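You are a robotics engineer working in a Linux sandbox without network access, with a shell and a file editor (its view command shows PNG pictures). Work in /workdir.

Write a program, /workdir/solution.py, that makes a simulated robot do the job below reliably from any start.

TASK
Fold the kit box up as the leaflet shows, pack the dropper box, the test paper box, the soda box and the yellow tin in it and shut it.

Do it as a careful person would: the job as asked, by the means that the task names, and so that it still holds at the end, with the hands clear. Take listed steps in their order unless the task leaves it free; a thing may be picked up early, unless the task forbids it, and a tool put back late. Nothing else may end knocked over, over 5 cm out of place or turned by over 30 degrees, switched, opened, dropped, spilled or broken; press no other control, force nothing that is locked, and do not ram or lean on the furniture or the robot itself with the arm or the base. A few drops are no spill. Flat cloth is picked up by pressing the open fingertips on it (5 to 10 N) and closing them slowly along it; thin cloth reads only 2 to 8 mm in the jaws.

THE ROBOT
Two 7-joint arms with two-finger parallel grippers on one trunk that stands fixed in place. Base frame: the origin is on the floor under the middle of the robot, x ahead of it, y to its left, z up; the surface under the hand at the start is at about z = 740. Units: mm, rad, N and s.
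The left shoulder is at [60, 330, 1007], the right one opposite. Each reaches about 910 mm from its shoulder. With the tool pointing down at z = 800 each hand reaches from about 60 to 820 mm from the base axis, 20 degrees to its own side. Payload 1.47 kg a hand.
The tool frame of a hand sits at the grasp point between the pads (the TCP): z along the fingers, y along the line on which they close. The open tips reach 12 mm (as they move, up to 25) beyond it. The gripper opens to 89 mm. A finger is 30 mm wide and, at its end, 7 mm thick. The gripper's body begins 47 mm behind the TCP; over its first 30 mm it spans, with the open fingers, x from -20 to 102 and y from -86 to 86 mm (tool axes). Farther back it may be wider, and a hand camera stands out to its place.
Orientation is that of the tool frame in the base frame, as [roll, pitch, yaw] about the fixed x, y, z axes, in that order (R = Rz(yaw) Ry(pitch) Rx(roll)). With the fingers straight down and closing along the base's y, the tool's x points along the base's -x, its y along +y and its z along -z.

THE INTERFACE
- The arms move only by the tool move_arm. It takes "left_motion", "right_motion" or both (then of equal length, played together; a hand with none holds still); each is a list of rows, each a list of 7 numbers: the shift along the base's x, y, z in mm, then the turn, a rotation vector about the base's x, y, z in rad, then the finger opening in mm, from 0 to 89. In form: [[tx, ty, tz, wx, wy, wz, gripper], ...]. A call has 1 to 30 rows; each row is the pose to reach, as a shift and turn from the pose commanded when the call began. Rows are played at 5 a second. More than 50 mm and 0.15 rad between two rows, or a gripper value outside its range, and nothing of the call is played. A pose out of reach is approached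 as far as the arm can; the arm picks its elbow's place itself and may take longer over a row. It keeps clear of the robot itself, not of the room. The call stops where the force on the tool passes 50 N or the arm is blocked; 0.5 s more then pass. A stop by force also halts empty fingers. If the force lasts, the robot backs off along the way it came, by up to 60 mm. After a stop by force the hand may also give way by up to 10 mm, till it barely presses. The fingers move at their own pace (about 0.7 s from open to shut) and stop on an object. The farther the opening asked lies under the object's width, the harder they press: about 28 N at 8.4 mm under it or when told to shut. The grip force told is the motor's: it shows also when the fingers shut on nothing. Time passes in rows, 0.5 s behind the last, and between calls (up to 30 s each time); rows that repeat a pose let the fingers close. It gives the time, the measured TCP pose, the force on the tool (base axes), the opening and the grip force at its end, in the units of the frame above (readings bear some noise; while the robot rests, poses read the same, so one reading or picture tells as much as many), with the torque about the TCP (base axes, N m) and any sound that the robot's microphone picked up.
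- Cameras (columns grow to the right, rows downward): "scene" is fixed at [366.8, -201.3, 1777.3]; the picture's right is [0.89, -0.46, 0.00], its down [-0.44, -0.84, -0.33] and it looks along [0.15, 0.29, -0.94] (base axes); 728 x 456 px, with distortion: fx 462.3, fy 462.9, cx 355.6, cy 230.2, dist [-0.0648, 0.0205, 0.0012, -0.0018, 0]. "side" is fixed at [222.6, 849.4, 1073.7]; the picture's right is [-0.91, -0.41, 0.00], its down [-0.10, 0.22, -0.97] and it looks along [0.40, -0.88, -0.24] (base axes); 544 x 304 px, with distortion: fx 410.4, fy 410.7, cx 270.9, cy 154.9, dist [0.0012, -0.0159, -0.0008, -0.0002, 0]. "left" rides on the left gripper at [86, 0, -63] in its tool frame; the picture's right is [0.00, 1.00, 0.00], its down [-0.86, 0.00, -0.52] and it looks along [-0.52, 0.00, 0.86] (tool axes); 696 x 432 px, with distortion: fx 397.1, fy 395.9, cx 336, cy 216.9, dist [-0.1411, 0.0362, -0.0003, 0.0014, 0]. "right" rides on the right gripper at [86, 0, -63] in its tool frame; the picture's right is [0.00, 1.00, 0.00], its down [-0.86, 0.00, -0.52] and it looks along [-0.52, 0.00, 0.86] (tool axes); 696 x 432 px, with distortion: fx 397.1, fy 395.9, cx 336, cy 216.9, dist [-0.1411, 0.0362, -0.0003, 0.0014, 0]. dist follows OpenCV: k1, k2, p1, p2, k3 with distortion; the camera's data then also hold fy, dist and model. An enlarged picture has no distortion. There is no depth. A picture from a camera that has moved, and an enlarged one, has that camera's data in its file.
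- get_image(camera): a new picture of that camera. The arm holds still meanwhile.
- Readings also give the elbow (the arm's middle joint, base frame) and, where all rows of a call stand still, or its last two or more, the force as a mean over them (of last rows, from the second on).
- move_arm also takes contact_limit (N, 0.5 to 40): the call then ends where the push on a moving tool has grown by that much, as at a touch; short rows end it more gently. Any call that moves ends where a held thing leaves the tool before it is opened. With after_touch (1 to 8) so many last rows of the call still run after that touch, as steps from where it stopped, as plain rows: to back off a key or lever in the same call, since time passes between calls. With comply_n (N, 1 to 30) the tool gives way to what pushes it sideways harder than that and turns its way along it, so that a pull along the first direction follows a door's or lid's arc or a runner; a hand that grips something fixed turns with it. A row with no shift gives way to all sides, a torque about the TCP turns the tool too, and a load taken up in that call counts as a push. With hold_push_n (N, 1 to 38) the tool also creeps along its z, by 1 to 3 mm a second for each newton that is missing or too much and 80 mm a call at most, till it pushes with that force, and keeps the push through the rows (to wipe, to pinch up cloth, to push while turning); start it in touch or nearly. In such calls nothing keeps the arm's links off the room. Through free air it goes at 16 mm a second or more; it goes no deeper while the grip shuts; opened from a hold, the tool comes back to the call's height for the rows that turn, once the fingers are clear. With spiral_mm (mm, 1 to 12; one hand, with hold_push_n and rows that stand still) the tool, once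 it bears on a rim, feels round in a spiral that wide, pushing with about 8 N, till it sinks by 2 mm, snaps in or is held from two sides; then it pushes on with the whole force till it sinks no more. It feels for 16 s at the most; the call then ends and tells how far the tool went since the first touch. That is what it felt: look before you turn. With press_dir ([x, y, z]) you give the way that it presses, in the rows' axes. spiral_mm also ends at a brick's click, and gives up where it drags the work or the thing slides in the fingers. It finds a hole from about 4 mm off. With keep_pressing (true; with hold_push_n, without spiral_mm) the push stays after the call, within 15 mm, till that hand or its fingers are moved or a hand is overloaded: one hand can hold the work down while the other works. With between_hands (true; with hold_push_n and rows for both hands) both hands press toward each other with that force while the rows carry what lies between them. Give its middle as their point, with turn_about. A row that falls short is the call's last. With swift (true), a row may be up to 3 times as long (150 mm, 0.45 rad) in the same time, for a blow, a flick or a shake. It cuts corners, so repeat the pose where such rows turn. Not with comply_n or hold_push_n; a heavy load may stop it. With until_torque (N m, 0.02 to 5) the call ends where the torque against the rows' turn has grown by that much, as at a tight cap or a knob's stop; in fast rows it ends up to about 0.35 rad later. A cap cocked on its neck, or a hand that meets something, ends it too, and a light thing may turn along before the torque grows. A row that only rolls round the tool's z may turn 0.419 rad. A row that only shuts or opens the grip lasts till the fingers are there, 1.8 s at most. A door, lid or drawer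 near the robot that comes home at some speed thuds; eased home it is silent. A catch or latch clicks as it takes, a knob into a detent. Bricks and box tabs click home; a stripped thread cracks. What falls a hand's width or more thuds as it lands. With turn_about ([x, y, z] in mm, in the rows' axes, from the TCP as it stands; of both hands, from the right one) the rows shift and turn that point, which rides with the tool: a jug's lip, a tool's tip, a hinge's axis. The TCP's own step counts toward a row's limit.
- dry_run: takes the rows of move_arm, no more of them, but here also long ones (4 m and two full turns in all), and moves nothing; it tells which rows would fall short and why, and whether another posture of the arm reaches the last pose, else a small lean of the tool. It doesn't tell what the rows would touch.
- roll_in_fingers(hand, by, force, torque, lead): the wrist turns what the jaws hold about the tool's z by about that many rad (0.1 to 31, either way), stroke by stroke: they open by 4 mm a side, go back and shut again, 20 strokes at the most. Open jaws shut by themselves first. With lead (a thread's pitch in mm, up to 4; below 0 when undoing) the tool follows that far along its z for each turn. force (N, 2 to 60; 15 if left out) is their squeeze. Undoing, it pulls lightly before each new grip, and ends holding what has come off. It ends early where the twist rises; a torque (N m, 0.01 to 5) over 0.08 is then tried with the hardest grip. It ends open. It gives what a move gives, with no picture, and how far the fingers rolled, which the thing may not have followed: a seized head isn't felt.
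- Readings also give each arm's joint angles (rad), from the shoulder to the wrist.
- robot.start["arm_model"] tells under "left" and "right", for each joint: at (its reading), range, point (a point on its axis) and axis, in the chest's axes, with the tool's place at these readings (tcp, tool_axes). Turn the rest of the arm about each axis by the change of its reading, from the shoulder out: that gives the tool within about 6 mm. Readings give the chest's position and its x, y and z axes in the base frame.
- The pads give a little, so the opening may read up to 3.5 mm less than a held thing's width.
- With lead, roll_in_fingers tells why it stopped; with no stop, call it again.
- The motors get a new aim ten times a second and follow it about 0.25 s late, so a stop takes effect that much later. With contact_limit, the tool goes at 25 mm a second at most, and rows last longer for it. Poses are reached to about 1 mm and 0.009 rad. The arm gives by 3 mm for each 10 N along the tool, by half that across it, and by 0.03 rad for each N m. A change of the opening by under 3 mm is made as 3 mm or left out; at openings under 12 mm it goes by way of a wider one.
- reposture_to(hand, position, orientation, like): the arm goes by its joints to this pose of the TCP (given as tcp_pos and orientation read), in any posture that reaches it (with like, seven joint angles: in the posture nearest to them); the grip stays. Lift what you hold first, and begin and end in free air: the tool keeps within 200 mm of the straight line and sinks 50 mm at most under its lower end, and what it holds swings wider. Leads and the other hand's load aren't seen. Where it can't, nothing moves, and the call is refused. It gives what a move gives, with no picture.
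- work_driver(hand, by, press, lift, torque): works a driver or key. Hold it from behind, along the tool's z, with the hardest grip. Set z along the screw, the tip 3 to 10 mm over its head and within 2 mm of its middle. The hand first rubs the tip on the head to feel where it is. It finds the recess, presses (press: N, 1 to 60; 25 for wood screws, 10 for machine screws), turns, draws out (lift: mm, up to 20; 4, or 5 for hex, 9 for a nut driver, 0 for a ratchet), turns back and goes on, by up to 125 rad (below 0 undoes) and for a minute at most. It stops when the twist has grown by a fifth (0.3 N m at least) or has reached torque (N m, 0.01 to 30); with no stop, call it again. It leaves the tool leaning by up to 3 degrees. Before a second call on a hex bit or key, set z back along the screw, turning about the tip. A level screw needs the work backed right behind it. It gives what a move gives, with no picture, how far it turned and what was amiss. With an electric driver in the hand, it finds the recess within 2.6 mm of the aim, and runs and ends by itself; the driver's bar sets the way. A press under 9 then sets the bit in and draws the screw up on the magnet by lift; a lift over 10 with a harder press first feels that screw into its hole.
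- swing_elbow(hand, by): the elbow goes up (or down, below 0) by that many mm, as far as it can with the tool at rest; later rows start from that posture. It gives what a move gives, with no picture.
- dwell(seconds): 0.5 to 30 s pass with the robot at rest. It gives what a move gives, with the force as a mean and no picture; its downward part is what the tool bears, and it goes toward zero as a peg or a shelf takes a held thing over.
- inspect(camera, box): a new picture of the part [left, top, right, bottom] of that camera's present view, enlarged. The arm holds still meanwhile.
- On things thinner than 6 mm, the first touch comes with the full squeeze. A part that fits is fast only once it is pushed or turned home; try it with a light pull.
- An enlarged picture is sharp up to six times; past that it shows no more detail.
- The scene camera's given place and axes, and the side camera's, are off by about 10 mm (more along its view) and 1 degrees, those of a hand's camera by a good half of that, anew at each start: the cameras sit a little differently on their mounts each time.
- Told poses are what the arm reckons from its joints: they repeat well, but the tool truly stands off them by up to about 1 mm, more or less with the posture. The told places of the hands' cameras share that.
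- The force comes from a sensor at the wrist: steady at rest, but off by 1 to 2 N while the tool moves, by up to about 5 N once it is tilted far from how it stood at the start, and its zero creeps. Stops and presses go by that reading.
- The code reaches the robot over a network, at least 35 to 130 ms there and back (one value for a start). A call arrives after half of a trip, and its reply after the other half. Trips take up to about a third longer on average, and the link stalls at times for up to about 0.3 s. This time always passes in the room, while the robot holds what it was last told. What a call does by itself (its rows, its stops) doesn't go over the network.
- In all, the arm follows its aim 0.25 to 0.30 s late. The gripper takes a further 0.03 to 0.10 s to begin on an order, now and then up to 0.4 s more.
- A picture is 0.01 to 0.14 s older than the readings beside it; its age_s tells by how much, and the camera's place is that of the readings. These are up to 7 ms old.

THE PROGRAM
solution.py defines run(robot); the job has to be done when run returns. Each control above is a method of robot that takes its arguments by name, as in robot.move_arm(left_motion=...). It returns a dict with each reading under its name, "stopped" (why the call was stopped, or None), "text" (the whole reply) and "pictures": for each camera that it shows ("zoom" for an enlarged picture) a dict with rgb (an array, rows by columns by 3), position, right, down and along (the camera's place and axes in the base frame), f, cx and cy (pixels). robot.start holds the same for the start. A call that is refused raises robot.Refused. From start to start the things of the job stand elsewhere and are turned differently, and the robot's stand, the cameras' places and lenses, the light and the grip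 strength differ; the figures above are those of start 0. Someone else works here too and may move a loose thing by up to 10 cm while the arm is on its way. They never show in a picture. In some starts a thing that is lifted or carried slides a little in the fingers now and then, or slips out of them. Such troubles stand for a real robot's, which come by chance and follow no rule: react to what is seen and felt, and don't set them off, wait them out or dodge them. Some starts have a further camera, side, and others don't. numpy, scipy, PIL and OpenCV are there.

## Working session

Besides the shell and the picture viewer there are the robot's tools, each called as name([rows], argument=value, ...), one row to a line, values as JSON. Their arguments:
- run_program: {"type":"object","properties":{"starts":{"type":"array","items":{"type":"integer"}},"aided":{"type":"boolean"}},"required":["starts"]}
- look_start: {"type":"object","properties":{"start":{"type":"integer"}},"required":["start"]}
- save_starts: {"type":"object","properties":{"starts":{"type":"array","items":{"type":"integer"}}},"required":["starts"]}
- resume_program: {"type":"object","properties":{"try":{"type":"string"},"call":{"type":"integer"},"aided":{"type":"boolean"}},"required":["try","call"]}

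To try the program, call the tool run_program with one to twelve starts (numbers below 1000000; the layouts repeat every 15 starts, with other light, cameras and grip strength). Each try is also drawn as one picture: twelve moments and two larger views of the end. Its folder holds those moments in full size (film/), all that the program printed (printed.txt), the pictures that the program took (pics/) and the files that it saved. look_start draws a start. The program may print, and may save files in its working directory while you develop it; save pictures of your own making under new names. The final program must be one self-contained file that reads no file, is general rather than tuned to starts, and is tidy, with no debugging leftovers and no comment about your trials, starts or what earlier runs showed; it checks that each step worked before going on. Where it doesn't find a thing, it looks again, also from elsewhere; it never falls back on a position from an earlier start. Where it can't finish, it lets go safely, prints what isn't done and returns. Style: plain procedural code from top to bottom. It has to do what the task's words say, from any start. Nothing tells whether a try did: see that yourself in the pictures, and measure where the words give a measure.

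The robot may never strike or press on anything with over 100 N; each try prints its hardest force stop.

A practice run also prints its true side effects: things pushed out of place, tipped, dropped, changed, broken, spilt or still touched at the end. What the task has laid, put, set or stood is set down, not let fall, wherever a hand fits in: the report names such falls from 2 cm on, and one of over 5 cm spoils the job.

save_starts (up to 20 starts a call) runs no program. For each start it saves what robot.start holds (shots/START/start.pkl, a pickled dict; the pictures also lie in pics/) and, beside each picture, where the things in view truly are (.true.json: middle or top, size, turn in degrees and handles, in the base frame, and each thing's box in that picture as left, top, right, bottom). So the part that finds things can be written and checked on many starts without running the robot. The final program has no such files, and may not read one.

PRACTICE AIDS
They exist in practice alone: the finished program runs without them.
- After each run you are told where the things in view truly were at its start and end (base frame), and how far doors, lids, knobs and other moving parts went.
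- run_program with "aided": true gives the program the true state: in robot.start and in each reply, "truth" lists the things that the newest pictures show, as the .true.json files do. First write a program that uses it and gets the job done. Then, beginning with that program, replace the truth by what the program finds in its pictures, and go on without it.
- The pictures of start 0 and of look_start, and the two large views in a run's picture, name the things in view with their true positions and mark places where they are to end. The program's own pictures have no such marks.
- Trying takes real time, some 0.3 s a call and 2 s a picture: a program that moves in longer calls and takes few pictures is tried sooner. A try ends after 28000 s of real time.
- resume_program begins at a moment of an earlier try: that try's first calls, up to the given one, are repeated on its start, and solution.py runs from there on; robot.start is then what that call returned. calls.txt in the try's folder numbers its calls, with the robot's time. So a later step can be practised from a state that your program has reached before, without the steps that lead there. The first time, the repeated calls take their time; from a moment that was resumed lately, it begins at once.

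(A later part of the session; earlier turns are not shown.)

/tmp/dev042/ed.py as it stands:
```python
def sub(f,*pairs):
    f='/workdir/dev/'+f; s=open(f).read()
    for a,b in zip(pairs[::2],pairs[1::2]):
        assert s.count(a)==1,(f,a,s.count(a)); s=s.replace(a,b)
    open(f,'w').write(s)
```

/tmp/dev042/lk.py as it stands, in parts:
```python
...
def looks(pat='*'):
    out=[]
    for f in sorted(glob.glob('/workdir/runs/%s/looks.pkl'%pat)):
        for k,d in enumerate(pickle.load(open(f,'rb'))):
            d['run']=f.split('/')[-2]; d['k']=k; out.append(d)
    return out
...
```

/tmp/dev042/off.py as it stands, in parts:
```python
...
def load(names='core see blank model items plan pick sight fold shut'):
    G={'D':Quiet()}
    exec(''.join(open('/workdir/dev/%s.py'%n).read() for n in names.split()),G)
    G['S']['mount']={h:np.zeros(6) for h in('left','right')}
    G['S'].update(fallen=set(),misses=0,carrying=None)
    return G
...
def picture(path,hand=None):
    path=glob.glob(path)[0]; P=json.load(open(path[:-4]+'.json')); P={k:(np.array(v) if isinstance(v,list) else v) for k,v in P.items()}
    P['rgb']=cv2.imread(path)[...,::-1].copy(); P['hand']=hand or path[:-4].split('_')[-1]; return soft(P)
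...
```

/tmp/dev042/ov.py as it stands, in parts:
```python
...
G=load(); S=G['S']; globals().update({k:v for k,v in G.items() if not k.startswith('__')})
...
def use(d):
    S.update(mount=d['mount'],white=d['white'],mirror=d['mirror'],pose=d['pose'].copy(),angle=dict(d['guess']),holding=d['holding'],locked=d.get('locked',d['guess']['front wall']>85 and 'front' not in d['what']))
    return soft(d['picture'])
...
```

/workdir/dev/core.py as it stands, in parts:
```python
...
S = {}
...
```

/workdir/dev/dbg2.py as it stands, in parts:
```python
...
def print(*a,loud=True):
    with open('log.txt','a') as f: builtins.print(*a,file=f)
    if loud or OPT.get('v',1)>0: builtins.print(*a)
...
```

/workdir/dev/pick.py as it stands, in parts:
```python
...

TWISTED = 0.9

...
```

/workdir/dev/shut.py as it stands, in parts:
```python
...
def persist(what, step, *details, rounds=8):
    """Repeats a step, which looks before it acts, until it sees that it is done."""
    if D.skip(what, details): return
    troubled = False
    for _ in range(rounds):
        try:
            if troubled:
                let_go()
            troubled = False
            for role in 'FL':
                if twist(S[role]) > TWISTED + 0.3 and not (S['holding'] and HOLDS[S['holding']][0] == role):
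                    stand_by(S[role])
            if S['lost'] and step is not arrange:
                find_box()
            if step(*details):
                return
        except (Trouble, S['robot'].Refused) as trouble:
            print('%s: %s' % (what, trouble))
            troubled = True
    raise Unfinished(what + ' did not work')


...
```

```bash
cd /workdir/dev; cat see.py blank.py model.py items.py plan.py
```

```text
# Pictures

def prepare(picture, hand):
    picture = dict(picture, hand=hand, opening=width(hand))
    picture['soft'] = cv2.GaussianBlur(np.asarray(picture['rgb'], np.float32), (0, 0), 0.7)
    return picture


def look(hand, part=None):
    if part is None:
        reply = S['robot'].get_image(camera=hand)
    else:
        reply = S['robot'].inspect(camera=hand, box=[int(p) for p in part])
    return prepare(reply['pictures'][hand if part is None else 'zoom'], hand)


def camera(picture, sway=0):
    """The camera's place and axes, corrected for the way it sits on its mount."""
    mount = S['mount'][picture['hand']] + sway
    told = A(picture['right'], picture['down'], picture['along'])
    return picture['position'] + mount[:3] @ told, Rotation.from_rotvec(np.radians(mount[3:])).as_matrix() @ told


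def project(picture, points, sway=0):
    centre, turn = camera(picture, sway)
    x, y, z = np.moveaxis((points - centre) @ turn.T, -1, 0)
    x, y = x / np.maximum(z, 1e-3), y / np.maximum(z, 1e-3)
    k1, k2, p1, p2, k3 = picture.get('dist', [0] * 5)
    r2 = np.minimum(x * x + y * y, 2)
    scale = 1 + k1 * r2 + k2 * r2 ** 2 + k3 * r2 ** 3
    x, y = x * scale + 2 * p1 * x * y + p2 * (r2 + 2 * x * x), y * scale + p1 * (r2 + 2 * y * y) + 2 * p2 * x * y
    return np.stack([picture['f'] * x + picture['cx'], picture.get('fy', picture['f']) * y + picture['cy']], -1)


def sample(picture, pixels):
    """The colours at a 2D array of pixels, NaN outside the picture."""
    x, y = np.clip(np.moveaxis(pixels, -1, 0), -9, 9999).astype(np.float32)
    return cv2.remap(picture['soft'], x, y, cv2.INTER_LINEAR, borderMode=cv2.BORDER_CONSTANT, borderValue=[np.nan] * 4)


def grid(area, cell, height):
    x, y = np.meshgrid(np.arange(area[0], area[1], cell), np.arange(area[2], area[3], cell), indexing='ij')
    return lifted(np.dstack([x, y]).astype(float), TABLE + height)


def tint(rgb):
    """Colour without brightness, as log(r/g) + i log(b/g)."""
    r, g, b = np.moveaxis(np.log(rgb + 5), -1, 0)
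    return (r - g) + 1j * (b - g)


def learn_white(picture):
    blue = picture['soft'][..., 2]
    bright = tint(picture['soft'][blue >= np.percentile(blue, 90)])
    S['white'][picture['hand']] = np.median(bright.real) + 1j * np.median(bright.imag)


def wood_map(pictures):
    """The table from above: -1 for wood, 1 for anything else, 0 where nothing is seen."""
    total = 0
    for picture in pictures:
        rgb = sample(picture, project(picture, grid(AREA, CELL, 2)))
        colour = tint(rgb) - S['white'][picture['hand']]
        seen = np.nan_to_num(rgb[..., 0]) > 0.45 * np.median(picture['soft'][..., 0])
        total = total + np.where(seen, np.clip((0.24 - colour.real + colour.imag) / 0.05, -1, 1), 0)
    return np.clip(total, -1, 1).astype(np.float32)


def find_edges(picture, points, normals, tangents, reach):
    """Where the picture turns from light to dark along each normal: which were found, their pixels, their ways."""
    steps = np.linspace(-reach - 1, reach + 1, 41)
    pixels = project(picture, points[:, None] + normals[:, None] * steps[:, None])
    light = sample(picture, pixels)[..., 1:].mean(-1)
    ok = np.isfinite(light).all(1)
    light = np.nan_to_num(light) + 1
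    fall = light[:, :-2] - light[:, 2:]
    k = (fall * np.exp(-0.5 * (steps[1:-1] / reach) ** 2)).argmax(1)
    row = np.arange(len(k))
    ok &= (k > 0) & (k < 38) & (light[row, np.maximum(k - 7, 0)] > 1.25 * light[row, np.minimum(k + 9, 40)])
    weight = np.maximum(fall - 0.5 * fall[row, k, None], 0) * (abs(np.arange(39) - k[:, None]) <= 6) + 1e-9
    found = (weight[..., None] * pixels[:, 1:-1]).sum(1) / weight.sum(1)[:, None]
    along = project(picture, points + tangents) - pixels[:, 20]
    across = along[:, ::-1] * (1, -1) / (np.linalg.norm(along, axis=1)[:, None] + 1e-9)
    across *= np.sign(((pixels[:, 21] - pixels[:, 20]) * across).sum(1))[:, None]
    return ok, found[ok], across[ok]


def settle(misses, x, prior, spread, scale):
    """Least squares that heeds a prior and plays down strays."""
    for _ in range(3):
        miss = misses(x)
        slope = np.column_stack([(misses(x + 0.01 * e) - miss) / 0.01 for e in np.eye(len(x))])
        weight = 1 / (1 + (miss / scale) ** 2)
        normal = slope.T @ (slope * weight[:, None]) + np.diag(spread ** -2.)
        x = x - np.linalg.solve(normal, slope.T @ (weight * miss) + (x - prior) / spread ** 2)
    return x, misses(x)


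# The blank

def blank_panels():
    """Each panel of the flat blank: its parent, a point of its hinge, its way out from there and its outline."""
    both = lambda half: half + [(-u, v) for u, v in half[::-1]]
    panels = {
        'floor': (None, (0, 0), (0, 0), both([(81.5, -86.6), (81.5, 86.5)])),
        'front wall': ('floor', (0, -86.6), (0, -1), both([(82.3, -134.8), (82.3, -86.6)])),
        'wall top': ('front wall', (0, -134.8), (0, -1), both([(78, -141.7), (78, -134.8)])),
        'inner wall': ('wall top', (0, -141.7), (0, -1), both([(62, -186.5), (74.5, -186.5), (78, -141.7)])),
        'back wall': ('floor', (0, 86.5), (0, 1), both([(81, 86.5), (81, 134.8)])),
        'lid': ('back wall', (0, 134.8), (0, 1), both([(77, 134.8), (77, 297.4)])),
        'flap': ('lid', (0, 297.4), (0, 1), both([(71.4, 297.4), (60, 335.4)]))}
    for s in (1, -1):
        for name, parent, hinge, d, outline in (
                ('side', 'floor', (81.5, 0), (1, 0), [(81.5, -83), (128, -83), (128, 83), (81.5, 83)]),
                ('front ear', ('side', s), (105, -83), (0, -1), [(84, -142), (115.5, -142), (126, -123), (126, -83), (84, -83)]),
                ('back ear', ('side', s), (105, 83), (0, 1), [(84.3, 83), (126.3, 83), (126.3, 117), (116, 136), (84.3, 136)]),
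                ('wing', 'lid', (77, 216), (1, 0), [(77, 140.5), (84, 142.5), (91, 147), (101, 157.5), (108, 169.5),
                                                    (115.5, 184.5), (115.5, 274), (77, 289.5)])):
            panels[name, s] = (parent, A(*hinge) * (s, 1), A(*d) * (s, 1), (A(*outline) * (s, 1))[::s])
    return {name: (parent, A(*hinge, 1.5), A(*d, 0), A(*outline)) for name, (parent, hinge, d, outline) in panels.items()}


PANELS = blank_panels()


def within(outline, points, margin=0):
    """Which points lie in a convex outline that runs anticlockwise."""
    outward = (outline[np.arange(len(outline)) - 1] - outline)[:, ::-1] * (-1, 1)
    return (points[..., :2] @ outward.T <= (outline * outward).sum(1) + margin * np.hypot(*outward.T)).all(-1)


def on_blank(points):
    return np.any([within(panel[3], points) for panel in PANELS.values()], 0)


def rim(outline, spacing=4.):
    """Points along an outline and the outward normals there."""
    points, normals = [], []
    for a, b in zip(outline, np.roll(outline, -1, 0)):
        n = max(int(np.linalg.norm(b - a) / spacing), 1)
        points += [a + (b - a) * (k + 0.5) / n for k in range(n)]
        normals += [unit([b[1] - a[1], a[0] - b[0]])] * n
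    return A(*points), A(*normals)


def free_rim(name):
    points, normals = rim(PANELS[name][3])
    free = ~np.any([on_blank(points + normals * d) for d in (1, 4, 8)], 0)
    return points[free], normals[free]


RIMS = {name: free_rim(name) for name in PANELS}


def rough_blank(chart):
    """The pose at which the blank's outline best parts wood from card."""
    points, normals = (np.vstack(a) for a in zip(*RIMS.values()))
    half = int(380 / CELL)
    padded = np.pad(chart, half)
    best = (0, 0, 0, 0)
    for yaw in range(0, 360, 3):
        c, s = cs(yaw)
        kernel = np.zeros((2 * half + 1,) * 2, np.float32)
        for d in (-10, -5, 5, 10):
            cells = np.rint((points + normals * d) @ A((c, s), (-s, c)) / CELL + half).astype(int)
            np.add.at(kernel, tuple(cells.T), -np.sign(d))
        score = cv2.matchTemplate(padded, kernel, cv2.TM_CCORR) / (4 * len(points))
        i, j = np.unravel_index(score.argmax(), score.shape)
        best = max(best, (score[i, j], AREA[0] + i * CELL, AREA[2] + j * CELL, yaw))
    return best[0], A(*best[1:])


def from_tool(picture, points):
    c, s = cs(31.13)
    turn = A((0, -c, -s), (1, 0, 0), (0, -s, c)) @ A(picture['right'], picture['down'], picture['along'])
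    return (points - (86.15, 0, -62.95)) @ turn + picture['position']


def finger_edges(picture):
    """The outlines of the open fingers in the base frame: points, normals into the fingers, tangents."""
    rows = []
    for s in (1, -1):
        for start, end, count, normal in (((14.85, 3, 0), (14.85, 5.5, 0), 5, (-1, 0, 0)),
                                          ((11, -1, 0.45), (-10, -1, 0.45), 8, (0, 1, 0)),
                                          ((-14.3, -1, -5), (-14.3, -1, -20), 8, (0, 1, 0)),
                                          ((14.85, 6.1, -2), (14.85, 6.1, -10), 5, (0, -1, 0))):
            for p in np.linspace(start, end, count) + (0, picture['opening'] / 2, tip_length(picture['opening'])):
                rows.append(A(p, normal, unit(A(*end) - start)) * (1, s, 1))
    points, normals, tangents = from_tool(picture, np.moveaxis(A(*rows), 1, 0))
    return points, normals - from_tool(picture, np.zeros(3)), tangents - from_tool(picture, np.zeros(3))


def blank_edges(picture, names, pose, reach):
    points, normals = (np.vstack([RIMS[name][k] for name in names]) for k in (0, 1))
    points, normals = lifted(points, 3.), lifted(normals, 0.) @ frame(pose)
    ok, found, across = find_edges(picture, in_base(points, pose), normals, np.cross(normals, DOWN), reach)
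    return points[ok], found, across


def calibrate(pictures, pose):
    """Fits the blank's pose and the way the hand cameras sit to the blank's rim and to the fingers."""
    spread = np.r_[50, 50, 20, np.tile([5, 5, 12, 0.6, 0.6, 0.6], 2), np.tile([0.2, 0.15, 0.15, 0.1], len(pictures))]
    x = prior = np.r_[pose, np.zeros(12), np.tile([0.4, 0, 0, 0], len(pictures))]

    def misses(x):
        S['mount'] = {'left': x[3:9], 'right': x[9:15]}
        out = [((project(picture, points) - found) * across).sum(1) for picture, points, found, across in tips]
        for picture, (points, found, across), own in zip(pictures, rims, x[15:].reshape(-1, 4)):
            out.append(((project(picture, in_base(points, x), np.r_[0, 0, 0, own[1:]]) - found) * across).sum(1) + own[0])
        return np.concatenate(out)
    for reach, finger_reach in ((20, 0), (14, 0), (9, 0), (5, 4), (4, 2), (3, 1)):
        rims, tips = [blank_edges(picture, PANELS, x, reach) for picture in pictures], []
        for picture in pictures * (finger_reach > 0):
            points, normals, tangents = finger_edges(picture)
            ok, found, across = find_edges(picture, points, normals, tangents, finger_reach)
            tips.append((picture, points[ok], found, across))
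        x, miss = settle(misses, x, prior, spread, 0.3 + 0.15 * reach + 0.5 * finger_reach)
    return np.mean(abs(miss) < 1.2), x[:3]


def fit_pose(pictures, pose, names, reaches):
    """Fits the rims of flat panels; gives the number of edge points that agree, and the pose."""
    def misses(x):
        return np.concatenate([((project(picture, in_base(points, x)) - found) * across).sum(1) + 0.4
                               for picture, (points, found, across) in zip(pictures, rims)])
    x = pose
    for reach in reaches:
        rims = [blank_edges(picture, names, x, reach) for picture in pictures]
        x, miss = settle(misses, x, pose, A(5, 5, 2), 0.5 + 0.3 * reach)
    return np.sum(abs(miss) < 2.5), x


# The half-folded box in pictures

RANGES = {'front wall': range(0, 96, 4), 'wall top': range(0, 96, 6), 'back wall': range(0, 70, 2)}
LOCKED = dict.fromkeys(['front wall', 'wall top', ('side', 1), ('side', -1), ('front ear', 1), ('front ear', -1)], 89.5)
FACES = {name: rim(panel[3]) for name, panel in PANELS.items()}


def placed(angles):
    """The turn and shift that take each panel from the flat blank to the box. The wall top's two creases count as alike."""
    places = {None: (np.eye(3), np.zeros(3))}
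    for name, (parent, hinge, d, _) in PANELS.items():
        turn, shift = places[parent]
        fold = cv2.Rodrigues(A(d[1], -d[0], 0) * np.radians(angles[parent if name == 'inner wall' else name]))[0]
        places[name] = turn @ fold, turn @ (hinge - fold @ hinge) + shift
    return places


def borne_by(names):
    """The named panels and all that hang on them."""
    names = list(names)
    for name, panel in PANELS.items():
        names += [name] * (panel[0] in names and name not in names)
    return names


def contour(eye, angles, names):
    """The rim points of the named panels' faces that can be seen from an eye, and the rim's way at each."""
    places, parts = placed(angles), []
    for name in names:
        (points, normals), (turn, shift) = FACES[name], places[name]
        facing = np.sign((eye - shift) @ turn[:, 2] - 1.5)
        parts.append((lifted(points, 1.5 + 1.5 * facing) @ turn.T + shift, normals @ turn.T[:2],
                      normals[:, ::-1] * (-facing, facing) @ turn.T[:2], np.full(len(points), list(PANELS).index(name))))
    points, normals, tangents, owner = (np.concatenate(part) for part in zip(*parts))
    clear = np.ones(len(points), bool)
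    for k, name in enumerate(PANELS):
        turn, shift = places[name]
        start, ray = (eye - shift) @ turn, (points + 2 * normals - eye) @ turn
        reach = (1.5 - start[2]) / (ray[:, 2] + 1e-9)
        near = clear & (reach > 0) & (reach < 1.04) & (owner != k)
        clear[near] = ~within(PANELS[name][3], start + ray[near] * reach[near, None], 1.5)
    return points[clear], tangents[clear]


def edge_map(picture, blur):
    """Which way the picture turns toward the card's colour, strong and faint edges alike; nothing on the fingers."""
    colour = tint(picture['soft'])
    card = cv2.GaussianBlur(np.float32(0.3 * np.log(picture['soft'][..., 1] + 12) - colour.real + colour.imag), (0, 0), blur)
    slope = np.dstack(np.gradient(card)[::-1])
    slope /= cv2.dilate(np.linalg.norm(slope, axis=2), np.ones((4 * blur + 1,) * 2))[..., None] + 0.04 / blur
    for s in (1, -1):
        corners = A(*[(x, s * (picture['opening'] / 2 + y), tip_length(picture['opening']) + z) for x in (17, -17)
                      for y, z in ((-2, 2), (8, 2), (14, -27), (-2, -60), (34, -60))])
        cv2.fillConvexPoly(slope, np.int32(hull(project(picture, from_tool(picture, corners)))), 0)
    return slope


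def agreement(pictures, blur, poses, angles, names=PANELS):
    """For each of some near poses, how many pixels of the named panels' rims run along edges in the pictures."""
    total = np.zeros(len(poses))
    for picture in pictures:
        if blur not in picture:
            picture[blur] = edge_map(picture, blur)
        points, tangents = contour(in_box(camera(picture)[0], np.mean(poses, 0)), angles, names)
        if len(points):
            pixels, ahead = (project(picture, A(*[in_base(p, pose) for pose in poses])) for p in (points, points + 4 * tangents))
            found = cv2.remap(picture[blur], np.float32(np.clip(pixels, -9, 9999)), None, cv2.INTER_LINEAR)
            along = np.clip(ahead - pixels, -20, 20) * S['mirror']
            total += (found[..., 0] * along[..., 1] - found[..., 1] * along[..., 0]).sum(1)
    return total


def best_pose(pictures, blur, pose, angles, step, count):
    """The score of the best pose on a grid round a pose, and that pose. Poses near the last known one are preferred."""
    steps = np.stack(np.meshgrid(*[np.arange(-count, count + 1)] * 3), -1).reshape(-1, 3)
    poses = pose + steps * A(step, step, step / 2.5)
    scores = agreement(pictures, blur, poses, angles) - 3 * np.linalg.norm((poses - S['pose']) * (1, 1, 2.5), axis=1)
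    return scores.max(), poses[scores.argmax()]


def best_angles(pictures, blur, pose, angles, ranges):
    """The angles with the best of the given values for some panels. Values near the expected ones are preferred."""
    def score(trial):
        change = sum(abs(trial[name] - S['angle'][name]) for name in ranges)
        return agreement(pictures, blur, [pose], trial, borne_by(ranges))[0] - 0.4 * change
    return max(({**angles, **dict(zip(ranges, values))} for values in product(*ranges.values())), key=score)


def fit_angles(pictures, names, pose, ranges):
    """Seeks the named panels' angles anew, trims those of the other raised panels and then the pose."""
    ranges = {name: [S['angle'][name], *ranges.get(name, range(-8, 130, 2))] for name in names}
    angles = best_angles(pictures, 4 if set(names) & set(RANGES) else 2, pose, S['angle'], ranges) if names else S['angle']
    loose = [name for name in PANELS if angles[name] > 10 and name not in names and not (S['locked'] and name in LOCKED)]
    for blur, trimmed in ((2, [*names, *loose]), (1, names), (1, names)):
        for name in trimmed:
            step = blur / (2 if name in ('back wall', 'lid') else 1)
            angles = best_angles(pictures, blur, pose, angles, {name: angles[name] + step * np.arange(-5, 6)})
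        score, pose = best_pose(pictures, blur, pose, angles, 0.4 * blur, 2)
    return score, pose, angles


def fit_box(pictures, names, ranges):
    pose = best_pose(pictures, 2, best_pose(pictures, 4, S['pose'], S['angle'], 3, 5)[1], S['angle'], 1, 3)[1]
    starts = [pose] + [S['pose']] * bool(np.linalg.norm(pose - S['pose']) > 3)
    return max((fit_angles(pictures, names, start, ranges) for start in starts), key=lambda fit: fit[0])


# The things to pack

# Size in mm; hue, its tolerance (degrees) and the least saturation in the plane of log(r/g) and log(b/g).
ITEMS = {'dropper box': ((85, 30, 20), 133, 32, 0.2), 'test paper box': ((60, 36, 19), -43, 22, 0.5),
         'soda box': ((50, 38, 20), -138, 34, 0.2), 'yellow tin': ((46, 46, 19), -80, 14, 0.4)}


def hull(points):
    return cv2.convexHull(np.float32(points))[:, 0]


def middle(outline):
    m = cv2.moments(outline)
    return A(m['m10'], m['m01']) / max(m['m00'], 1e-6)


def solid(size, yaw):
    """Points that span an item at the origin: a tin lying flat, a tin on its rim or a box."""
    tin = np.vstack([lifted(cs(np.arange(0, 360, 15)).T, z) for z in (-1, 1)])
    shape = tin if size[0] == size[1] else tin[:, [0, 2, 1]] if size[0] == size[2] else A(*product((-1, 1), repeat=3))
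    c, s = cs(yaw)
    return (shape + (0, 0, 1)) * size / 2 @ A((c, s, 0), (-s, c, 0), (0, 0, 1))


def footprint(size, yaw):
    return hull(solid(size, yaw)[:, :2])


def fit_patch(name, patch, eye):
    """The pose of an item whose outline, as seen from the eye, fits a patch best, and how well it does."""
    size = A(*ITEMS[name][0])
    doubt = 0.03 if name in S['fallen'] else 0.12
    best = {'score': 0}
    for way_up, size in enumerate([size, size[[0, 2, 1]], size[[1, 2, 0]]]):
        for yaw in range(0, 1 if size[0] == size[1] else 180, 2):
            points = solid(size, yaw)
            shape = hull(eye[:2] + (points[:, :2] + middle(patch) - eye[:2]) * (eye[2] - TABLE - 10) / (eye[2] - TABLE - points[:, 2:]))
            shift = middle(patch) - middle(shape)
            common = cv2.intersectConvexConvex(patch, np.float32(shape + shift))[0]
            score = common / (cv2.contourArea(patch) + cv2.contourArea(shape) - common) - doubt * (way_up > 0)
            if score > best['score']:
                best = dict(score=score, xy=middle(patch) + shift, yaw=yaw, size=size)
    return best


def best_of(items):
    return max(items + [{'score': 0}], key=lambda item: item['score'])


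def sighting(picture, name, area, cell):
    """An item's likeliest pose. Glare pales its colour, so patches are also grown from their strong parts."""
    _, hue, tolerance, least = ITEMS[name]
    colour = np.nan_to_num(tint(sample(picture, project(picture, grid(area, cell, 10)))) - S['white'][picture['hand']])
    strength = abs(colour) * (abs(signed(np.angle(colour, deg=True) - hue)) < tolerance) / least
    gap = np.ones((int(5 / cell),) * 2, np.uint8)
    found = []
    for thinnest, level in product([gap] * (name == 'yellow tin') + [gap[:2, :2]], (1, 0.65, 0.4, 1.5)):
        mask = cv2.morphologyEx(np.uint8(strength > level), cv2.MORPH_OPEN, thinnest)
        labels = cv2.connectedComponents(cv2.dilate(mask, gap))[1] * mask
        for k in np.flatnonzero(np.bincount(labels[strength > 1], minlength=1)[1:] * cell ** 2 > 80) + 1:
            patch = hull((np.argwhere(labels == k) - 0.5) * cell + (area[0], area[2]))
            if 600 < cv2.contourArea(patch) < 9000:
                found.append(fit_patch(name, patch, camera(picture)[0]))
        if best_of(found)['score'] > 0.92:
            break
    return best_of(found)


# Taking stock

def view(x, y, height, heading, lean):
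    """The pose with the hand's camera at a place."""
    q = A(x, y, TABLE + height, heading, *cs(heading) * lean, 89)
    q[:3] -= axes(q) @ A(86, 0, -63)
    return q


VIEWS = ((590, 190, 520, 0, -0.6), (570, 300, 380, 90, 0), (560, 330, 470, 30, -0.6), (640, 230, 340, 60, -0.6))


def overview(x, y, height, heading, lean):
    for hand in SIDE:
        rise(hand, 250)
    move({hand: [view(x, y * side, height, heading * side, lean)] for hand, side in SIDE.items()}, rest=3)
    return [look(hand) for hand in SIDE]


def spot_items(pictures, names, enough=SURE):
    """Notes the best sighting of each item in the present views, enlarging them while an item is unsure."""
    height, breadth = pictures[0]['soft'].shape[:2]
    parts = [A(i, j, i + 0.44, j + 0.44) * (breadth, height, breadth, height) for j in (0.28, 0, 0.56) for i in (0, 0.28, 0.56)]
    for part in [None] + parts:
        for picture in pictures:
            unsure = [name for name in names if S['items'].get(name, {'score': 0})['score'] < enough]
            if unsure and part is not None:
                picture = look(picture['hand'], part)
            for name in unsure:
                S['items'][name] = best_of([sighting(picture, name, AREA, 1.2), S['items'].get(name, {'score': 0})])
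    return all(S['items'][name]['score'] >= enough for name in names)


def search(name):
    S['items'].pop(name, None)
    for place in VIEWS:
        if spot_items(overview(*place), [name], 0.75):
            return
    if S['items'][name]['score'] < SEEN:
        raise Unfinished("the %s can't be seen" % name)


def survey():
    """Finds the blank and the items, learns how the cameras sit and charts the table."""
    if D.skip('survey', ()): return
    pictures = [prepare(S['robot'].start['pictures'][hand], hand) for hand in SIDE if hand in S['robot'].start['pictures']]
    for k, place in enumerate(VIEWS):
        pictures += overview(*place)
        if k == 0:
            for picture in pictures[-2:]:
                learn_white(picture)
        chart = wood_map(pictures[-2 * k - 2:])
        score, pose = rough_blank(chart)
        S['mirror'] = 1 if cs(pose[2])[0] > 0 else -1
        agree, S['pose'] = calibrate(pictures, pose) if score > 0.25 else (0, pose)
        D.say('survey', k, score, agree, S['mount']['left'], S['mount']['right'])
        if spot_items(pictures[-2:], ITEMS) and k > 0 and agree > 0.8:
            break
    if agree <= 0.8:
        raise Unfinished("the kit box can't be seen")
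    for name, item in S['items'].items():
        if item['score'] < SEEN:
            raise Unfinished("the %s can't be seen" % name)
    S['F'], S['L'] = ('right', 'left')[::S['mirror']]
    chart_table(wood_map(pictures[-2 * k - 2:]))


def take_stock():
    """Looks again where the flat blank and the items lie."""
    for place in VIEWS:
        pictures = overview(*place)
        for name in ITEMS:
            item = best_of([sighting(picture, name, AREA, 1.2) for picture in pictures])
            S['items'][name] = item if item['score'] >= SURE else S['items'][name]
        count, pose = fit_pose(pictures, rough_blank(wood_map(pictures))[1], PANELS, (14, 9, 5, 3))
        D.say('stock', count, pose, D.truth())
        if count > 200:
            S['pose'] = pose
            return
    raise Unfinished("the kit box can't be seen")


def distances(mask):
    """How far each cell of the chart lies from the mask; below zero inside it."""
    away, into = (cv2.distanceTransform(np.uint8(m), cv2.DIST_L2, 5) for m in (~mask, mask))
    return np.minimum(away, 999) * CELL - np.minimum(into, 999) * CELL


def read(chart, points):
    cells = np.rint((points[..., :2] - (AREA[0], AREA[2])) / CELL).astype(int)
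    return chart[np.clip(cells[..., 0], 0, chart.shape[0] - 1), np.clip(cells[..., 1], 0, chart.shape[1] - 1)]


def from_blank(*poses):
    cells = grid(AREA, CELL, 0)
    return distances(np.any([on_blank(in_box(cells, pose)) for pose in poses], 0))


def item_rim(item):
    return rim(footprint(item['size'], item['yaw']), 10)[0] + item['xy']


def from_items(names):
    cells = grid(AREA, CELL, 0)
    items = [S['items'][name] for name in names]
    return distances(np.any([within(footprint(item['size'], item['yaw']) + item['xy'], cells) for item in items], 0))


def chart_table(chart):
    """Notes the table's near edge, and the distances from its rim and from what stands on it or beside it."""
    cells = grid(AREA, CELL, 0)
    ours = (from_blank(S['pose']) < 10) | (from_items(ITEMS) < 25)
    wood = cv2.morphologyEx(np.uint8(chart < -0.5), cv2.MORPH_OPEN, np.ones((5, 5), np.uint8))
    labels = cv2.connectedComponents(wood | ours)[1] * wood
    wood = labels == np.bincount(labels.ravel())[1:].argmax() + 1
    top = within(hull(cells[wood][:, :2]), cells)
    S['edge'] = np.median([cells[top[:, j], j, 0].min() for j in np.flatnonzero(wood.any(0))]) - CELL / 2
    other = cv2.morphologyEx(np.uint8((chart > 0) & ~ours), cv2.MORPH_OPEN, np.ones((5, 5), np.uint8)) > 0
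    other = (other | ~top) & (cells[..., 0] > S['edge'] + 12)
    S['from other'], S['from rim'] = distances(other), distances(other | ~top)
    D.chart(chart)


def shoulder(hand):
    return A(60, 330 * SIDE[hand])


def work_place():
    """A pose for the blank in reach of both hands, with its near side and wing just over the table's edge."""
    yaw = S['pose'][2] + signed(90 - 90 * S['mirror'] - S['pose'][2])
    outline = lifted(np.vstack([points for points, _ in RIMS.values()]), 0.)
    best = (np.inf,)
    for aside in range(-64, 65, 8):
        pose = A(np.clip(590, S['edge'] + 78, S['edge'] + 92), (aside - 73) * S['mirror'], yaw)
        path = np.vstack([in_base(outline, p) for p in np.linspace(S['pose'], pose, 5)])[:, :2]
        stretch = max(np.linalg.norm(in_base(A(u, v, 0), pose)[:2] - shoulder(S[role]))
                      for role, u, v in (('F', 132, -35), ('L', 128, 176), ('F', 0, 130), ('L', 0, 0)))
        crowd = 55 - read(S['from other'], in_base(outline, pose)).min()
        blocking = sum(np.linalg.norm(item_rim(item)[:, None] - path, axis=2).min() < CLEAR for item in S['items'].values())
        best = min(best, (20 * max(stretch - 690, 0) + 4 * max(crowd, 0) + 50 * blocking + 0.6 * abs(aside), *pose))
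    return A(*best[1:])
```

```bash
cd /workdir/dev; python3 - <<'E'
from ed import sub
sub('pick.py','TWISTED = 0.9','TWISTED = 0.6')
sub('shut.py','TWISTED + 0.3 and','2 * TWISTED and')
E
cat km2.py; cat ov2.py; cat ov.py | head -50; cat tf.py
```

```text
"""kinematic mock of the whole job: km2.py [STAND x] [WOUND] runs..."""
from km import *
import km
class DD(Quiet):
    n=0
    def skip(s,what,details): S['what']=what; return what=='survey'
G['D']=DD()
def whole(run,quiet=False):
    setup(run,2); S.update(locked=False); rb=S['robot']; S['hold_w']=0
    def check(pictures,*names,**k):
        for n in names:
            if S['angle'][n]>=80 and n not in('back wall','lid'): S['angle'][n]=90
        if 'wall top' in names and S['angle']['front wall']>85: S['clicks']=2
    G['check']=check; G['take_stock']=lambda:G['overview'](*VIEWS[0]); G['survey']=lambda:None; G['begin']=lambda r:None
    def feel(hand,depth,limit=2.5): G['move']({hand:[shifted(hand,A(0,0,-0.6*depth))]},step=3); return True
    G['feel_down']=feel
    if 'drag0' not in G: G['drag0']=G['drag']; G['width0']=G['width']; G['lid0']=G['lid_angle']
    def drag(goal): G['drag0'](goal); S['pose']=goal+(3,0,0)
    G['drag']=drag
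    G['width']=lambda h: max(G['width0'](h),3) if not S['carrying'] else S['carrying']['width']
    G['likeness']=lambda p,b: 0.9*(b==92)
    if 'put0' not in G: G['put0']=G['put']
    def put(*a): G['put0'](*a); S['hold_w']=0
    G['put']=put
    out=[]; G['print']=lambda *a: out.append(a)
    G['run'](rb)
    print(run,'goal',S['goal'].round(),'top',{h:round(float(v),1) for h,v in rb.top.items()},'margins',rb.low.round(1),'stalls',rb.stalls,'resets',rb.resets,'turn %.3f'%rb.turn,out[:3] if len(out)>1 or 'Not' in out[0][0] else '',flush=True)
if __name__=='__main__':
    G['TWISTED']=float(sys.argv[2])
    for run in sys.argv[3:]: whole(run)
from ov import *
def draw(P,pose,ang,k=1.4,col=(0,255,0)):
    im=cv2.resize(np.asarray(P['rgb']),None,fx=k,fy=k,interpolation=cv2.INTER_CUBIC)
    pts,_=G['contour'](in_box(camera(P)[0],pose),ang,PANELS)
    for x,y in (project(P,in_base(pts,pose))+0.5)*k-0.5:
        if 0<=x<im.shape[1] and 0<=y<im.shape[0]: cv2.circle(im,(int(round(x)),int(round(y))),1,col,-1)
    return im
def merge(a):
    a=dict(a)
    if 'wall top' in a and 'inner wall' in a: a['wall top']=(a['wall top']+a['inner wall'])/2
    else: a.pop('wall top',0)
    a.pop('inner wall',0); return a
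if __name__=='__main__':
    ims=[]
    for a in sys.argv[1:]:
        run,n=a.split(':'); d=[d for d in looks(run) if abs(d['n']-int(n))<2][0]; P=use(d); ang={**d['guess'],**merge(d['angles'])}
        print(a,d['pose']-d['true'],{n:round(v) for n,v in ang.items()})
        for p in [P]+d.get('more',[]): ims.append(draw(p,d['true'],ang))
    if len(ims)%2: ims.append(ims[-1]*0)
    save('out',[ims[i:i+2] for i in range(0,len(ims),2)])
from lk import *
G=load(); S=G['S']; globals().update({k:v for k,v in G.items() if not k.startswith('__')})
def placed0(name,angles):
    parent,hinge,d,_=PANELS[name]
    if parent is None: return np.eye(3),np.zeros(3)
    R,t=placed0(parent,angles)
    turn=Rotation.from_rotvec(np.cross(d,(0,0,1))*np.radians(angles[name])).as_matrix()
    return R@turn,R@(hinge-turn@hinge)+t
def use(d):
    S.update(mount=d['mount'],white=d['white'],mirror=d['mirror'],pose=d['pose'].copy(),angle=dict(d['guess']),holding=d['holding'],locked=d.get('locked',d['guess']['front wall']>85 and 'front' not in d['what']))
    return soft(d['picture'])
def overlay(P,pose,ang,k=2,gain=1):
    im=cv2.resize(np.clip(np.asarray(P['rgb'],float)*gain,0,255).astype(np.uint8),None,fx=k,fy=k,interpolation=cv2.INTER_CUBIC)
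    for n in PANELS:
        R,t=placed0(n,ang)
        pts,_=rim(PANELS[n][3],5)
        for z,c in((0,(255,0,0)),(3,(0,255,0))):
            px=project(P,in_base(lifted(pts,z)@R.T+t,pose))
            for x,y in (px+0.5)*k-0.5:
                if 0<=x<im.shape[1] and 0<=y<im.shape[0]: cv2.circle(im,(int(round(x)),int(round(y))),1,c,-1) if k>1.5 else im.__setitem__((min(int(round(y)),im.shape[0]-1),min(int(round(x)),im.shape[1]-1)),c)
    return im
if __name__=='__main__':
    L=looks(sys.argv[1]); ims=[]
    for k in sys.argv[3:]:
        d=L[int(k)]; P=use(d); ang={**d['guess'],**d['angles']}
        print(k,d['what'],d['role'],{n:round(a) for n,a in d['angles'].items()})
        ims.append(overlay(P,d['true'],ang,k=float(sys.argv[2])))
    if len(ims)%2: ims.append(ims[-1]*0)
    save('out',[ims[i:i+2] for i in range(0,len(ims),2)])
import os
os.environ['OMP_NUM_THREADS']=os.environ['OPENBLAS_NUM_THREADS']='1'
from ov import *
from multiprocessing import Pool
cv2.setNumThreads(1)
def brief(n): return n[:7] if isinstance(n,str) else n[0][:7]+'-+'[n[1]>0]
def merge(a):
    a=dict(a)
    if 'wall top' in a and 'inner wall' in a: a['wall top']=(a['wall top']+a['inner wall'])/2
    else: a.pop('wall top',0)
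    a.pop('inner wall',0); return a
def one(d):
    if d['true'] is None: return
    P=use(d); S['angle'].update(merge(S['angle'])); S['angle']['inner wall']=0
    names=d['names']; T=merge(d['angles'])
    if 'more' in d:
        for n in S['angle']:
            if n not in names and n in d['lastT']: S['angle'][n]=d['lastT'][n]
        if S['locked']: S['angle'].update(LOCKED)
    if 'lid' in names: return
    if names==('front wall',): names=('front wall','wall top')
    t=time.time(); sc,pose,ang=G['fit_box']([P]+[soft(p) for p in d.get('more',[])],names,RANGES); t=time.time()-t
    e=pose-d['true']; bad=abs(e[:2]).max()>2.5 or abs(e[2])>1
    T=merge(d['angles']); ea={n:ang[n]-a for n,a in T.items()}
    s=' '.join('%s=%d%+d'%(brief(n),T[n],v) for n,v in ea.items() if abs(v)>5 and n in names)
    kind=('top' if 'pack' in d['what'] else 'two' if d.get('more') else 'F' if (P['hand']=='right')==(S['mirror']>0) else 'L')+' '+d['what'].split()[-1]+(' up' if T.get('back wall',0)>10 else '')
    return np.r_[frame(pose)[:2,:2]@e[:2],e[2]],sc,t,(bad or s),'%s %2d %-3s %-16s %s sc%4d %s'%(d['run'],d['k'],d['role'],' '.join(map(brief,names)),e,sc,s),kind
if __name__=='__main__':
    L=looks(sys.argv[1]); last={}
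    for d in L:
        if d['k']==0: last={}
        last.update(merge(d['angles'])); d['lastT']=dict(last)
    if os.environ.get('SEL'): L=[d for d in L if eval(os.environ['SEL'])]
    R=[r for r in Pool(2).map(one,L,1) if r]
    for r in R:
        if r[3] or len(sys.argv)>2: print(r[4])
    for k in sorted({r[5] for r in R}):
        E=np.array([r[0] for r in R if r[5]==k]); print('%-14s'%k,len(E),'mean',E.mean(0),'sd',E.std(0),'min score',int(min(r[1] for r in R if r[5]==k)))
    E=np.array([r[0] for r in R]); print(len(R),'median',np.median(abs(E),0).round(2).tolist(),'90%',np.percentile(abs(E),90,0).round(2).tolist(),'score',np.percentile([r[1] for r in R],[0,5,50,100]),'t',np.mean([r[2] for r in R]),max(r[2] for r in R))
```

```bash
cd /workdir/dev; time python3 km2.py 540 0.6 042_start0 040_start1 040_start2 042_start3 040_start4 042_start5 042_start6 040_start7 042_start8 040_start9 042_start10 042_start11 040_start12 040_start13 042_start14 2>&1 | tail -60
```

```text
042_start0 goal [506.  81. 180.] top {'left': 2.7, 'right': 0.7} margins [0.4 1.  0.7 0.4 1.9 1.5 0.6] stalls 0 resets 2 turn 0.144 
040_start1 goal [506. -73. 360.] top {'left': 0.7, 'right': 1.1} margins [0.5 0.9 0.5 0.4 1.9 1.5 0.4] stalls 0 resets 1 turn 0.143 
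040_start2 goal [458.  25. 180.] top {'left': 1.1, 'right': 1.2} margins [0.5 0.9 0.7 0.2 1.9 1.6 0.1] stalls 0 resets 2 turn 0.143 
042_start3 goal [506. -65.   0.] top {'left': 0.3, 'right': 2.8} margins [0.2 0.9 0.5 0.4 1.9 1.5 0.6] stalls 0 resets 1 turn 0.144 
040_start4 goal [554.  89. 180.] top {'left': 0.9, 'right': 1.7} margins [1.4 0.9 1.3 0.6 1.9 1.4 0.5] stalls 0 resets 1 turn 0.143 
042_start5 goal [506.  57. 180.] top {'left': 1.2, 'right': 1.2} margins [1.8 0.9 1.8 0.4 1.8 1.6 0.3] stalls 0 resets 2 turn 0.143 
042_start6 goal [506.  81. 180.] top {'left': 1.2, 'right': 0.5} margins [1.9 0.9 1.6 0.4 2.  1.5 0.5] stalls 0 resets 1 turn 0.143 
040_start7 goal [458.  49. 180.] top {'left': 1.2, 'right': 1.1} margins [1.8 1.3 1.7 0.2 1.8 1.5 0.2] stalls 0 resets 2 turn 0.143 
042_start8 goal [506.  73. 180.] top {'left': 1.6, 'right': 1.7} margins [0.3 1.  0.6 0.4 1.8 1.5 0.6] stalls 0 resets 3 turn 0.143 
040_start9 goal [554. -81.  -0.] top {'left': 0.8, 'right': 1.3} margins [1.7 1.  1.6 0.6 1.9 1.5 0.5] stalls 0 resets 2 turn 0.143 
042_start10 goal [592.  73. 180.] top {'left': 1.1, 'right': 1.6} margins [1.5 0.9 1.5 0.6 2.  1.4 0.4] stalls 0 resets 2 turn 0.143 
042_start11 goal [554.  73. 180.] top {'left': 1.7, 'right': 1.6} margins [1.4 0.9 1.3 0.5 1.8 1.5 0.6] stalls 0 resets 2 turn 0.144 
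040_start12 goal [554. -73.   0.] top {'left': 1.0, 'right': 1.0} margins [2.  0.9 2.2 0.5 2.1 1.6 0.6] stalls 0 resets 2 turn 0.144 
040_start13 goal [506.  73. 180.] top {'left': 1.2, 'right': 0.6} margins [1.8 1.  1.9 0.4 1.9 1.5 0.3] stalls 0 resets 1 turn 0.143 
042_start14 goal [506.  73. 180.] top {'left': 0.2, 'right': 1.8} margins [0.3 0.9 0.2 0.4 1.8 1.5 0.5] stalls 0 resets 1 turn 0.143 
real	3m5.081s
user	3m3.896s
sys	0m0.865s
```

```bash
cd /workdir/dev; cat lk.py | head -40; ls ../runs | tail -14; ls ../runs/042_start0 | head -30; ls ../runs/042_start0/pics | wc -l; tail -40 ../runs/042_start0/log.txt | cut -c1-200
```

```text
from off import *
def looks(pat='*'):
    out=[]
    for f in sorted(glob.glob('/workdir/runs/%s/looks.pkl'%pat)):
        for k,d in enumerate(pickle.load(open(f,'rb'))):
            d['run']=f.split('/')[-2]; d['k']=k; out.append(d)
    return out
if __name__=='__main__':
    L=looks()
    import collections
    print(collections.Counter(d['run'] for d in L))
    for d in L:
        if d['run'] in('032_start5','035_start5'): print(d['run'],d['k'],d['n'],d['what'],d['role'],d['names'],d['holding'],None if d['true'] is None else d['true']-d['pose'],len(d['angles']))
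040_start9
041_start3
042_start0
042_start10
042_start11
042_start14
042_start16
042_start17
042_start22
042_start27
042_start3
042_start5
042_start6
042_start8
calls.txt
chart.png
errs.pkl
film
film.png
log.txt
looks.pkl
pics
printed.txt
solution.py
state_1.pkl
state_10.pkl
state_11.pkl
state_12.pkl
state_13.pkl
state_14.pkl
state_15.pkl
state_2.pkl
state_3.pkl
state_4.pkl
state_5.pkl
state_6.pkl
state_7.pkl
state_8.pkl
state_9.pkl
404
   #465 MISREAD [ -1.  -44.5   1.4]
packing: the box is not seen where it was
   #471 [516.4  97.8 184.5] sc198 1s | err [ -1.  -44.5   1.4] 
   #471 MISREAD [ -1.  -44.5   1.4]
packing: the box is not seen where it was
   #477 [516.4  97.8 184.5] sc192 1s | err [ -1.  -44.5   1.4] 
   #477 MISREAD [ -1.  -44.5   1.4]
packing: the box is not seen where it was
   #483 [516.4  97.8 184.5] sc202 1s | err [ -1.  -44.5   1.4] 
   #483 MISREAD [ -1.  -44.5   1.4]
packing: the box is not seen where it was
   #489 [516.4  97.8 184.5] sc201 2s | err [ -1.  -44.5   1.4] 
   #489 MISREAD [ -1.  -44.5   1.4]
packing: the box is not seen where it was
   #495 [516.4  97.8 184.5] sc194 2s | err [ -1.  -44.5   1.4] 
   #495 MISREAD [ -1.  -44.5   1.4]
packing: the box is not seen where it was
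   #501 [516.4  97.8 184.5] sc199 2s | err [ -1.  -44.5   1.4] 
   #501 MISREAD [ -1.  -44.5   1.4]
packing: the box is not seen where it was
   #507 [516.4  97.8 184.5] sc193 2s | err [ -1.  -44.5   1.4] 
   #507 MISREAD [ -1.  -44.5   1.4]
packing: the box is not seen where it was
   #513 [516.4  97.8 184.5] sc200 2s | err [ -1.  -44.5   1.4] 
   #513 MISREAD [ -1.  -44.5   1.4]
packing: the box is not seen where it was
   #519 [516.4  97.8 184.5] sc207 2s | err [ -1.  -44.5   1.4] 
   #519 MISREAD [ -1.  -44.5   1.4]
packing: the box is not seen where it was
   #525 [516.4  97.8 184.5] sc201 2s | err [ -1.  -44.5   1.4] 
   #525 MISREAD [ -1.  -44.5   1.4]
packing: the box is not seen where it was
   #531 [516.4  97.8 184.5] sc192 2s | err [ -1.  -44.5   1.4] 
   #531 MISREAD [ -1.  -44.5   1.4]
packing: the box is not seen where it was
   #537 [516.4  97.8 184.5] sc197 2s | err [ -1.  -44.5   1.4] 
   #537 MISREAD [ -1.  -44.5   1.4]
packing: the box is not seen where it was
Not done: packing did not work.
   #545 end [517.1 142.4 183.2] 
```

```bash
cd /workdir/dev; cat off.py | head -50; python3 - <<'E'
import json,glob,os
for run in sorted(glob.glob('/workdir/runs/04[02]_*')):
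    out=[]
    for f in sorted(glob.glob(run+'/pics/*_left.json')):
        j=json.load(open(f)); p=j.get('position')
        if abs(p[2]-740-520)<8 and abs(p[0]-590)<10: out.append(os.path.basename(f)[:3])
    print(run[-12:],out)
E
```

```text
"""offline helpers"""
import sys,pickle,glob,json,time,re,numpy as np,cv2
sys.path.insert(0,'/workdir/dev')
np.set_printoptions(precision=1,suppress=True,linewidth=200)
class Quiet:
    def __getattr__(s,k): return lambda *a,**k: None
def load(names='core see blank model items plan pick sight fold shut'):
    G={'D':Quiet()}
    exec(''.join(open('/workdir/dev/%s.py'%n).read() for n in names.split()),G)
    G['S']['mount']={h:np.zeros(6) for h in('left','right')}
    G['S'].update(fallen=set(),misses=0,carrying=None)
    return G
def state(G,run,step):
    G['S'].update(pickle.load(open(glob.glob('/workdir/runs/%s*/state_%s.pkl'%(run,step))[0],'rb')))
def soft(P):
    P['soft']=cv2.GaussianBlur(np.asarray(P['rgb'],np.float32),(0,0),0.7); return P
def picture(path,hand=None):
    path=glob.glob(path)[0]; P=json.load(open(path[:-4]+'.json')); P={k:(np.array(v) if isinstance(v,list) else v) for k,v in P.items()}
    P['rgb']=cv2.imread(path)[...,::-1].copy(); P['hand']=hand or path[:-4].split('_')[-1]; return soft(P)
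def surveys():
    for f in sorted(glob.glob('/workdir/runs/*/survey.pkl')):
        d=pickle.load(open(f,'rb')); d['name']=f.split('/')[-2]
        for e in d['log']: e['P']['hand']=e['cam']; e['P']['g']=e['g']
        yield d
def save(name,rows):
    im=np.vstack([np.hstack(r) for r in rows]); cv2.imwrite('/workdir/v/%s.png'%name,np.nan_to_num(im).clip(0,255).astype(np.uint8)[...,::-1]); print(im.shape)
s/040_start1 ['003', '011', '035', '051', '065']
/040_start12 ['003', '011', '038', '062', '077', '090']
/040_start13 ['003', '011', '034', '049', '063']
s/040_start2 ['003', '011', '026', '040']
s/040_start3 ['003', '011', '035', '050', '064', '109', '119', '472', '569', '679', '777', '887', '984']
s/040_start4 ['003', '011', '035', '050', '064']
s/040_start7 ['004', '055', '078', '093', '107', '121']
s/040_start9 ['004', '012', '035', '050', '064']
s/042_start0 ['003', '011', '035', '050', '064']
/042_start10 ['003', '011', '035', '049']
/042_start11 ['003', '011', '035', '050', '072', '085']
/042_start14 ['003', '011', '035', '051', '073', '086']
/042_start16 ['004', '012', '036', '052']
/042_start17 ['003', '013', '028', '043']
/042_start22 ['003', '062', '084', '097', '111']
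/042_start27 ['003', '011', '035', '059', '073', '087']
s/042_start3 ['003', '011', '035', '050', '064']
s/042_start5 ['003', '011', '026', '040']
s/042_start6 ['005', '015', '037', '061', '076', '089']
s/042_start8 ['004', '012', '036', '051', '065']
```

```bash
cd /workdir/dev; cat > tfb.py <<'E'
from ov2 import *
run='040_start3'
L=[d for d in looks(run) if 'pack' in d['what']]
rng=np.random.default_rng(0)
for n in (472,569,679,777):
    pics=[picture('/workdir/runs/%s/pics/%d_left.png'%(run,n)),picture('/workdir/runs/%s/pics/%d_right.png'%(run,n+1))]
    for p in pics: p['opening']=89
    d=min(L,key=lambda d:abs(d['n']+26-n))
    for k in range(2):
        use(d); S['pose']=d['true']+rng.uniform(-1,1,3)*(80,80,20); start=S['pose'].copy()
        G['overview']=lambda *a:pics
        t=time.time()
        try: G['find_box'](); r='ok'
        except Exception as e: r=repr(e)
        print(n,start-d['true'],S['pose']-d['true'],r,'%.0fs'%(time.time()-t))
E
python3 tfb.py
```

```text
Still running in the background as job /tmp/bash_jobs.1000/8067a7299b2a (pid 8607).
```

```bash
cat /tmp/bash_jobs.1000/8067a7299b2a/stdout /tmp/bash_jobs.1000/8067a7299b2a/stderr; top -bn1 | head -12
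```

```text
top - 22:17:14 up 12:33,  0 users,  load average: 1.63, 1.29, 1.08
Tasks: 83 total, 2 running, 81 sleep, 0 d-sleep, 0 stopped, 0 zombie
%Cpu(s): 38.3 us, 14.9 sy,  0.0 ni, 42.6 id,  4.3 wa,  0.0 hi,  0.0 si,  0.0 st 
MiB Mem :   3984.7 total,   3330.7 free,    508.7 used,    380.8 buff/cache     
MiB Swap:      0.0 total,      0.0 free,      0.0 used.   3476.0 avail Mem 

  PID USER      PR  NI    VIRT    RES    SHR S  %CPU  %MEM     TIME+ COMMAND
 8610 agent     20   0  708092 230832  47992 R  95.8   5.7   9:50.19 python3.13
    1 root      10 -10   63412  12392   9160 S   0.0   0.3   2:18.40 process_a+
    2 root      20   0       0      0      0 S   0.0   0.0   0:00.04 kthreadd
    3 root      20   0       0      0      0 S   0.0   0.0   0:00.00 pool_work+
    4 root       0 -20       0      0      0 I   0.0   0.0   0:00.00 kworker/R+
```

```bash
sleep 200; cat /tmp/bash_jobs.1000/8067a7299b2a/stdout /tmp/bash_jobs.1000/8067a7299b2a/stderr
```

```text
(no output)
```

```bash
kill -INT 8610; sleep 3; cat /tmp/bash_jobs.1000/8067a7299b2a/stdout /tmp/bash_jobs.1000/8067a7299b2a/stderr | tail -30
```

```text
472 [ 21.9 -36.8 -18.4] [ -9.1 -13.8  -1.7] ok 128s
472 [-77.4  50.1  16.5] [ -9.4 -13.9  -1.6] ok 235s
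569 [17.1 36.7  1.7] [-2.3  0.3 -0.2] ok 231s
569 [ 69.6  50.5 -19.9] [-2.   0.1 -0.1] ok 165s
Traceback (most recent call last):
  File "/workdir/dev/tfb.py", line 13, in <module>
    try: G['find_box'](); r='ok'
         ~~~~~~~~~~~~~^^
  File "<string>", line 1020, in find_box
  File "<string>", line 499, in best_pose
  File "<string>", line 488, in agreement
  File "<string>", line 488, in <genexpr>
  File "<string>", line 222, in project
KeyboardInterrupt
```

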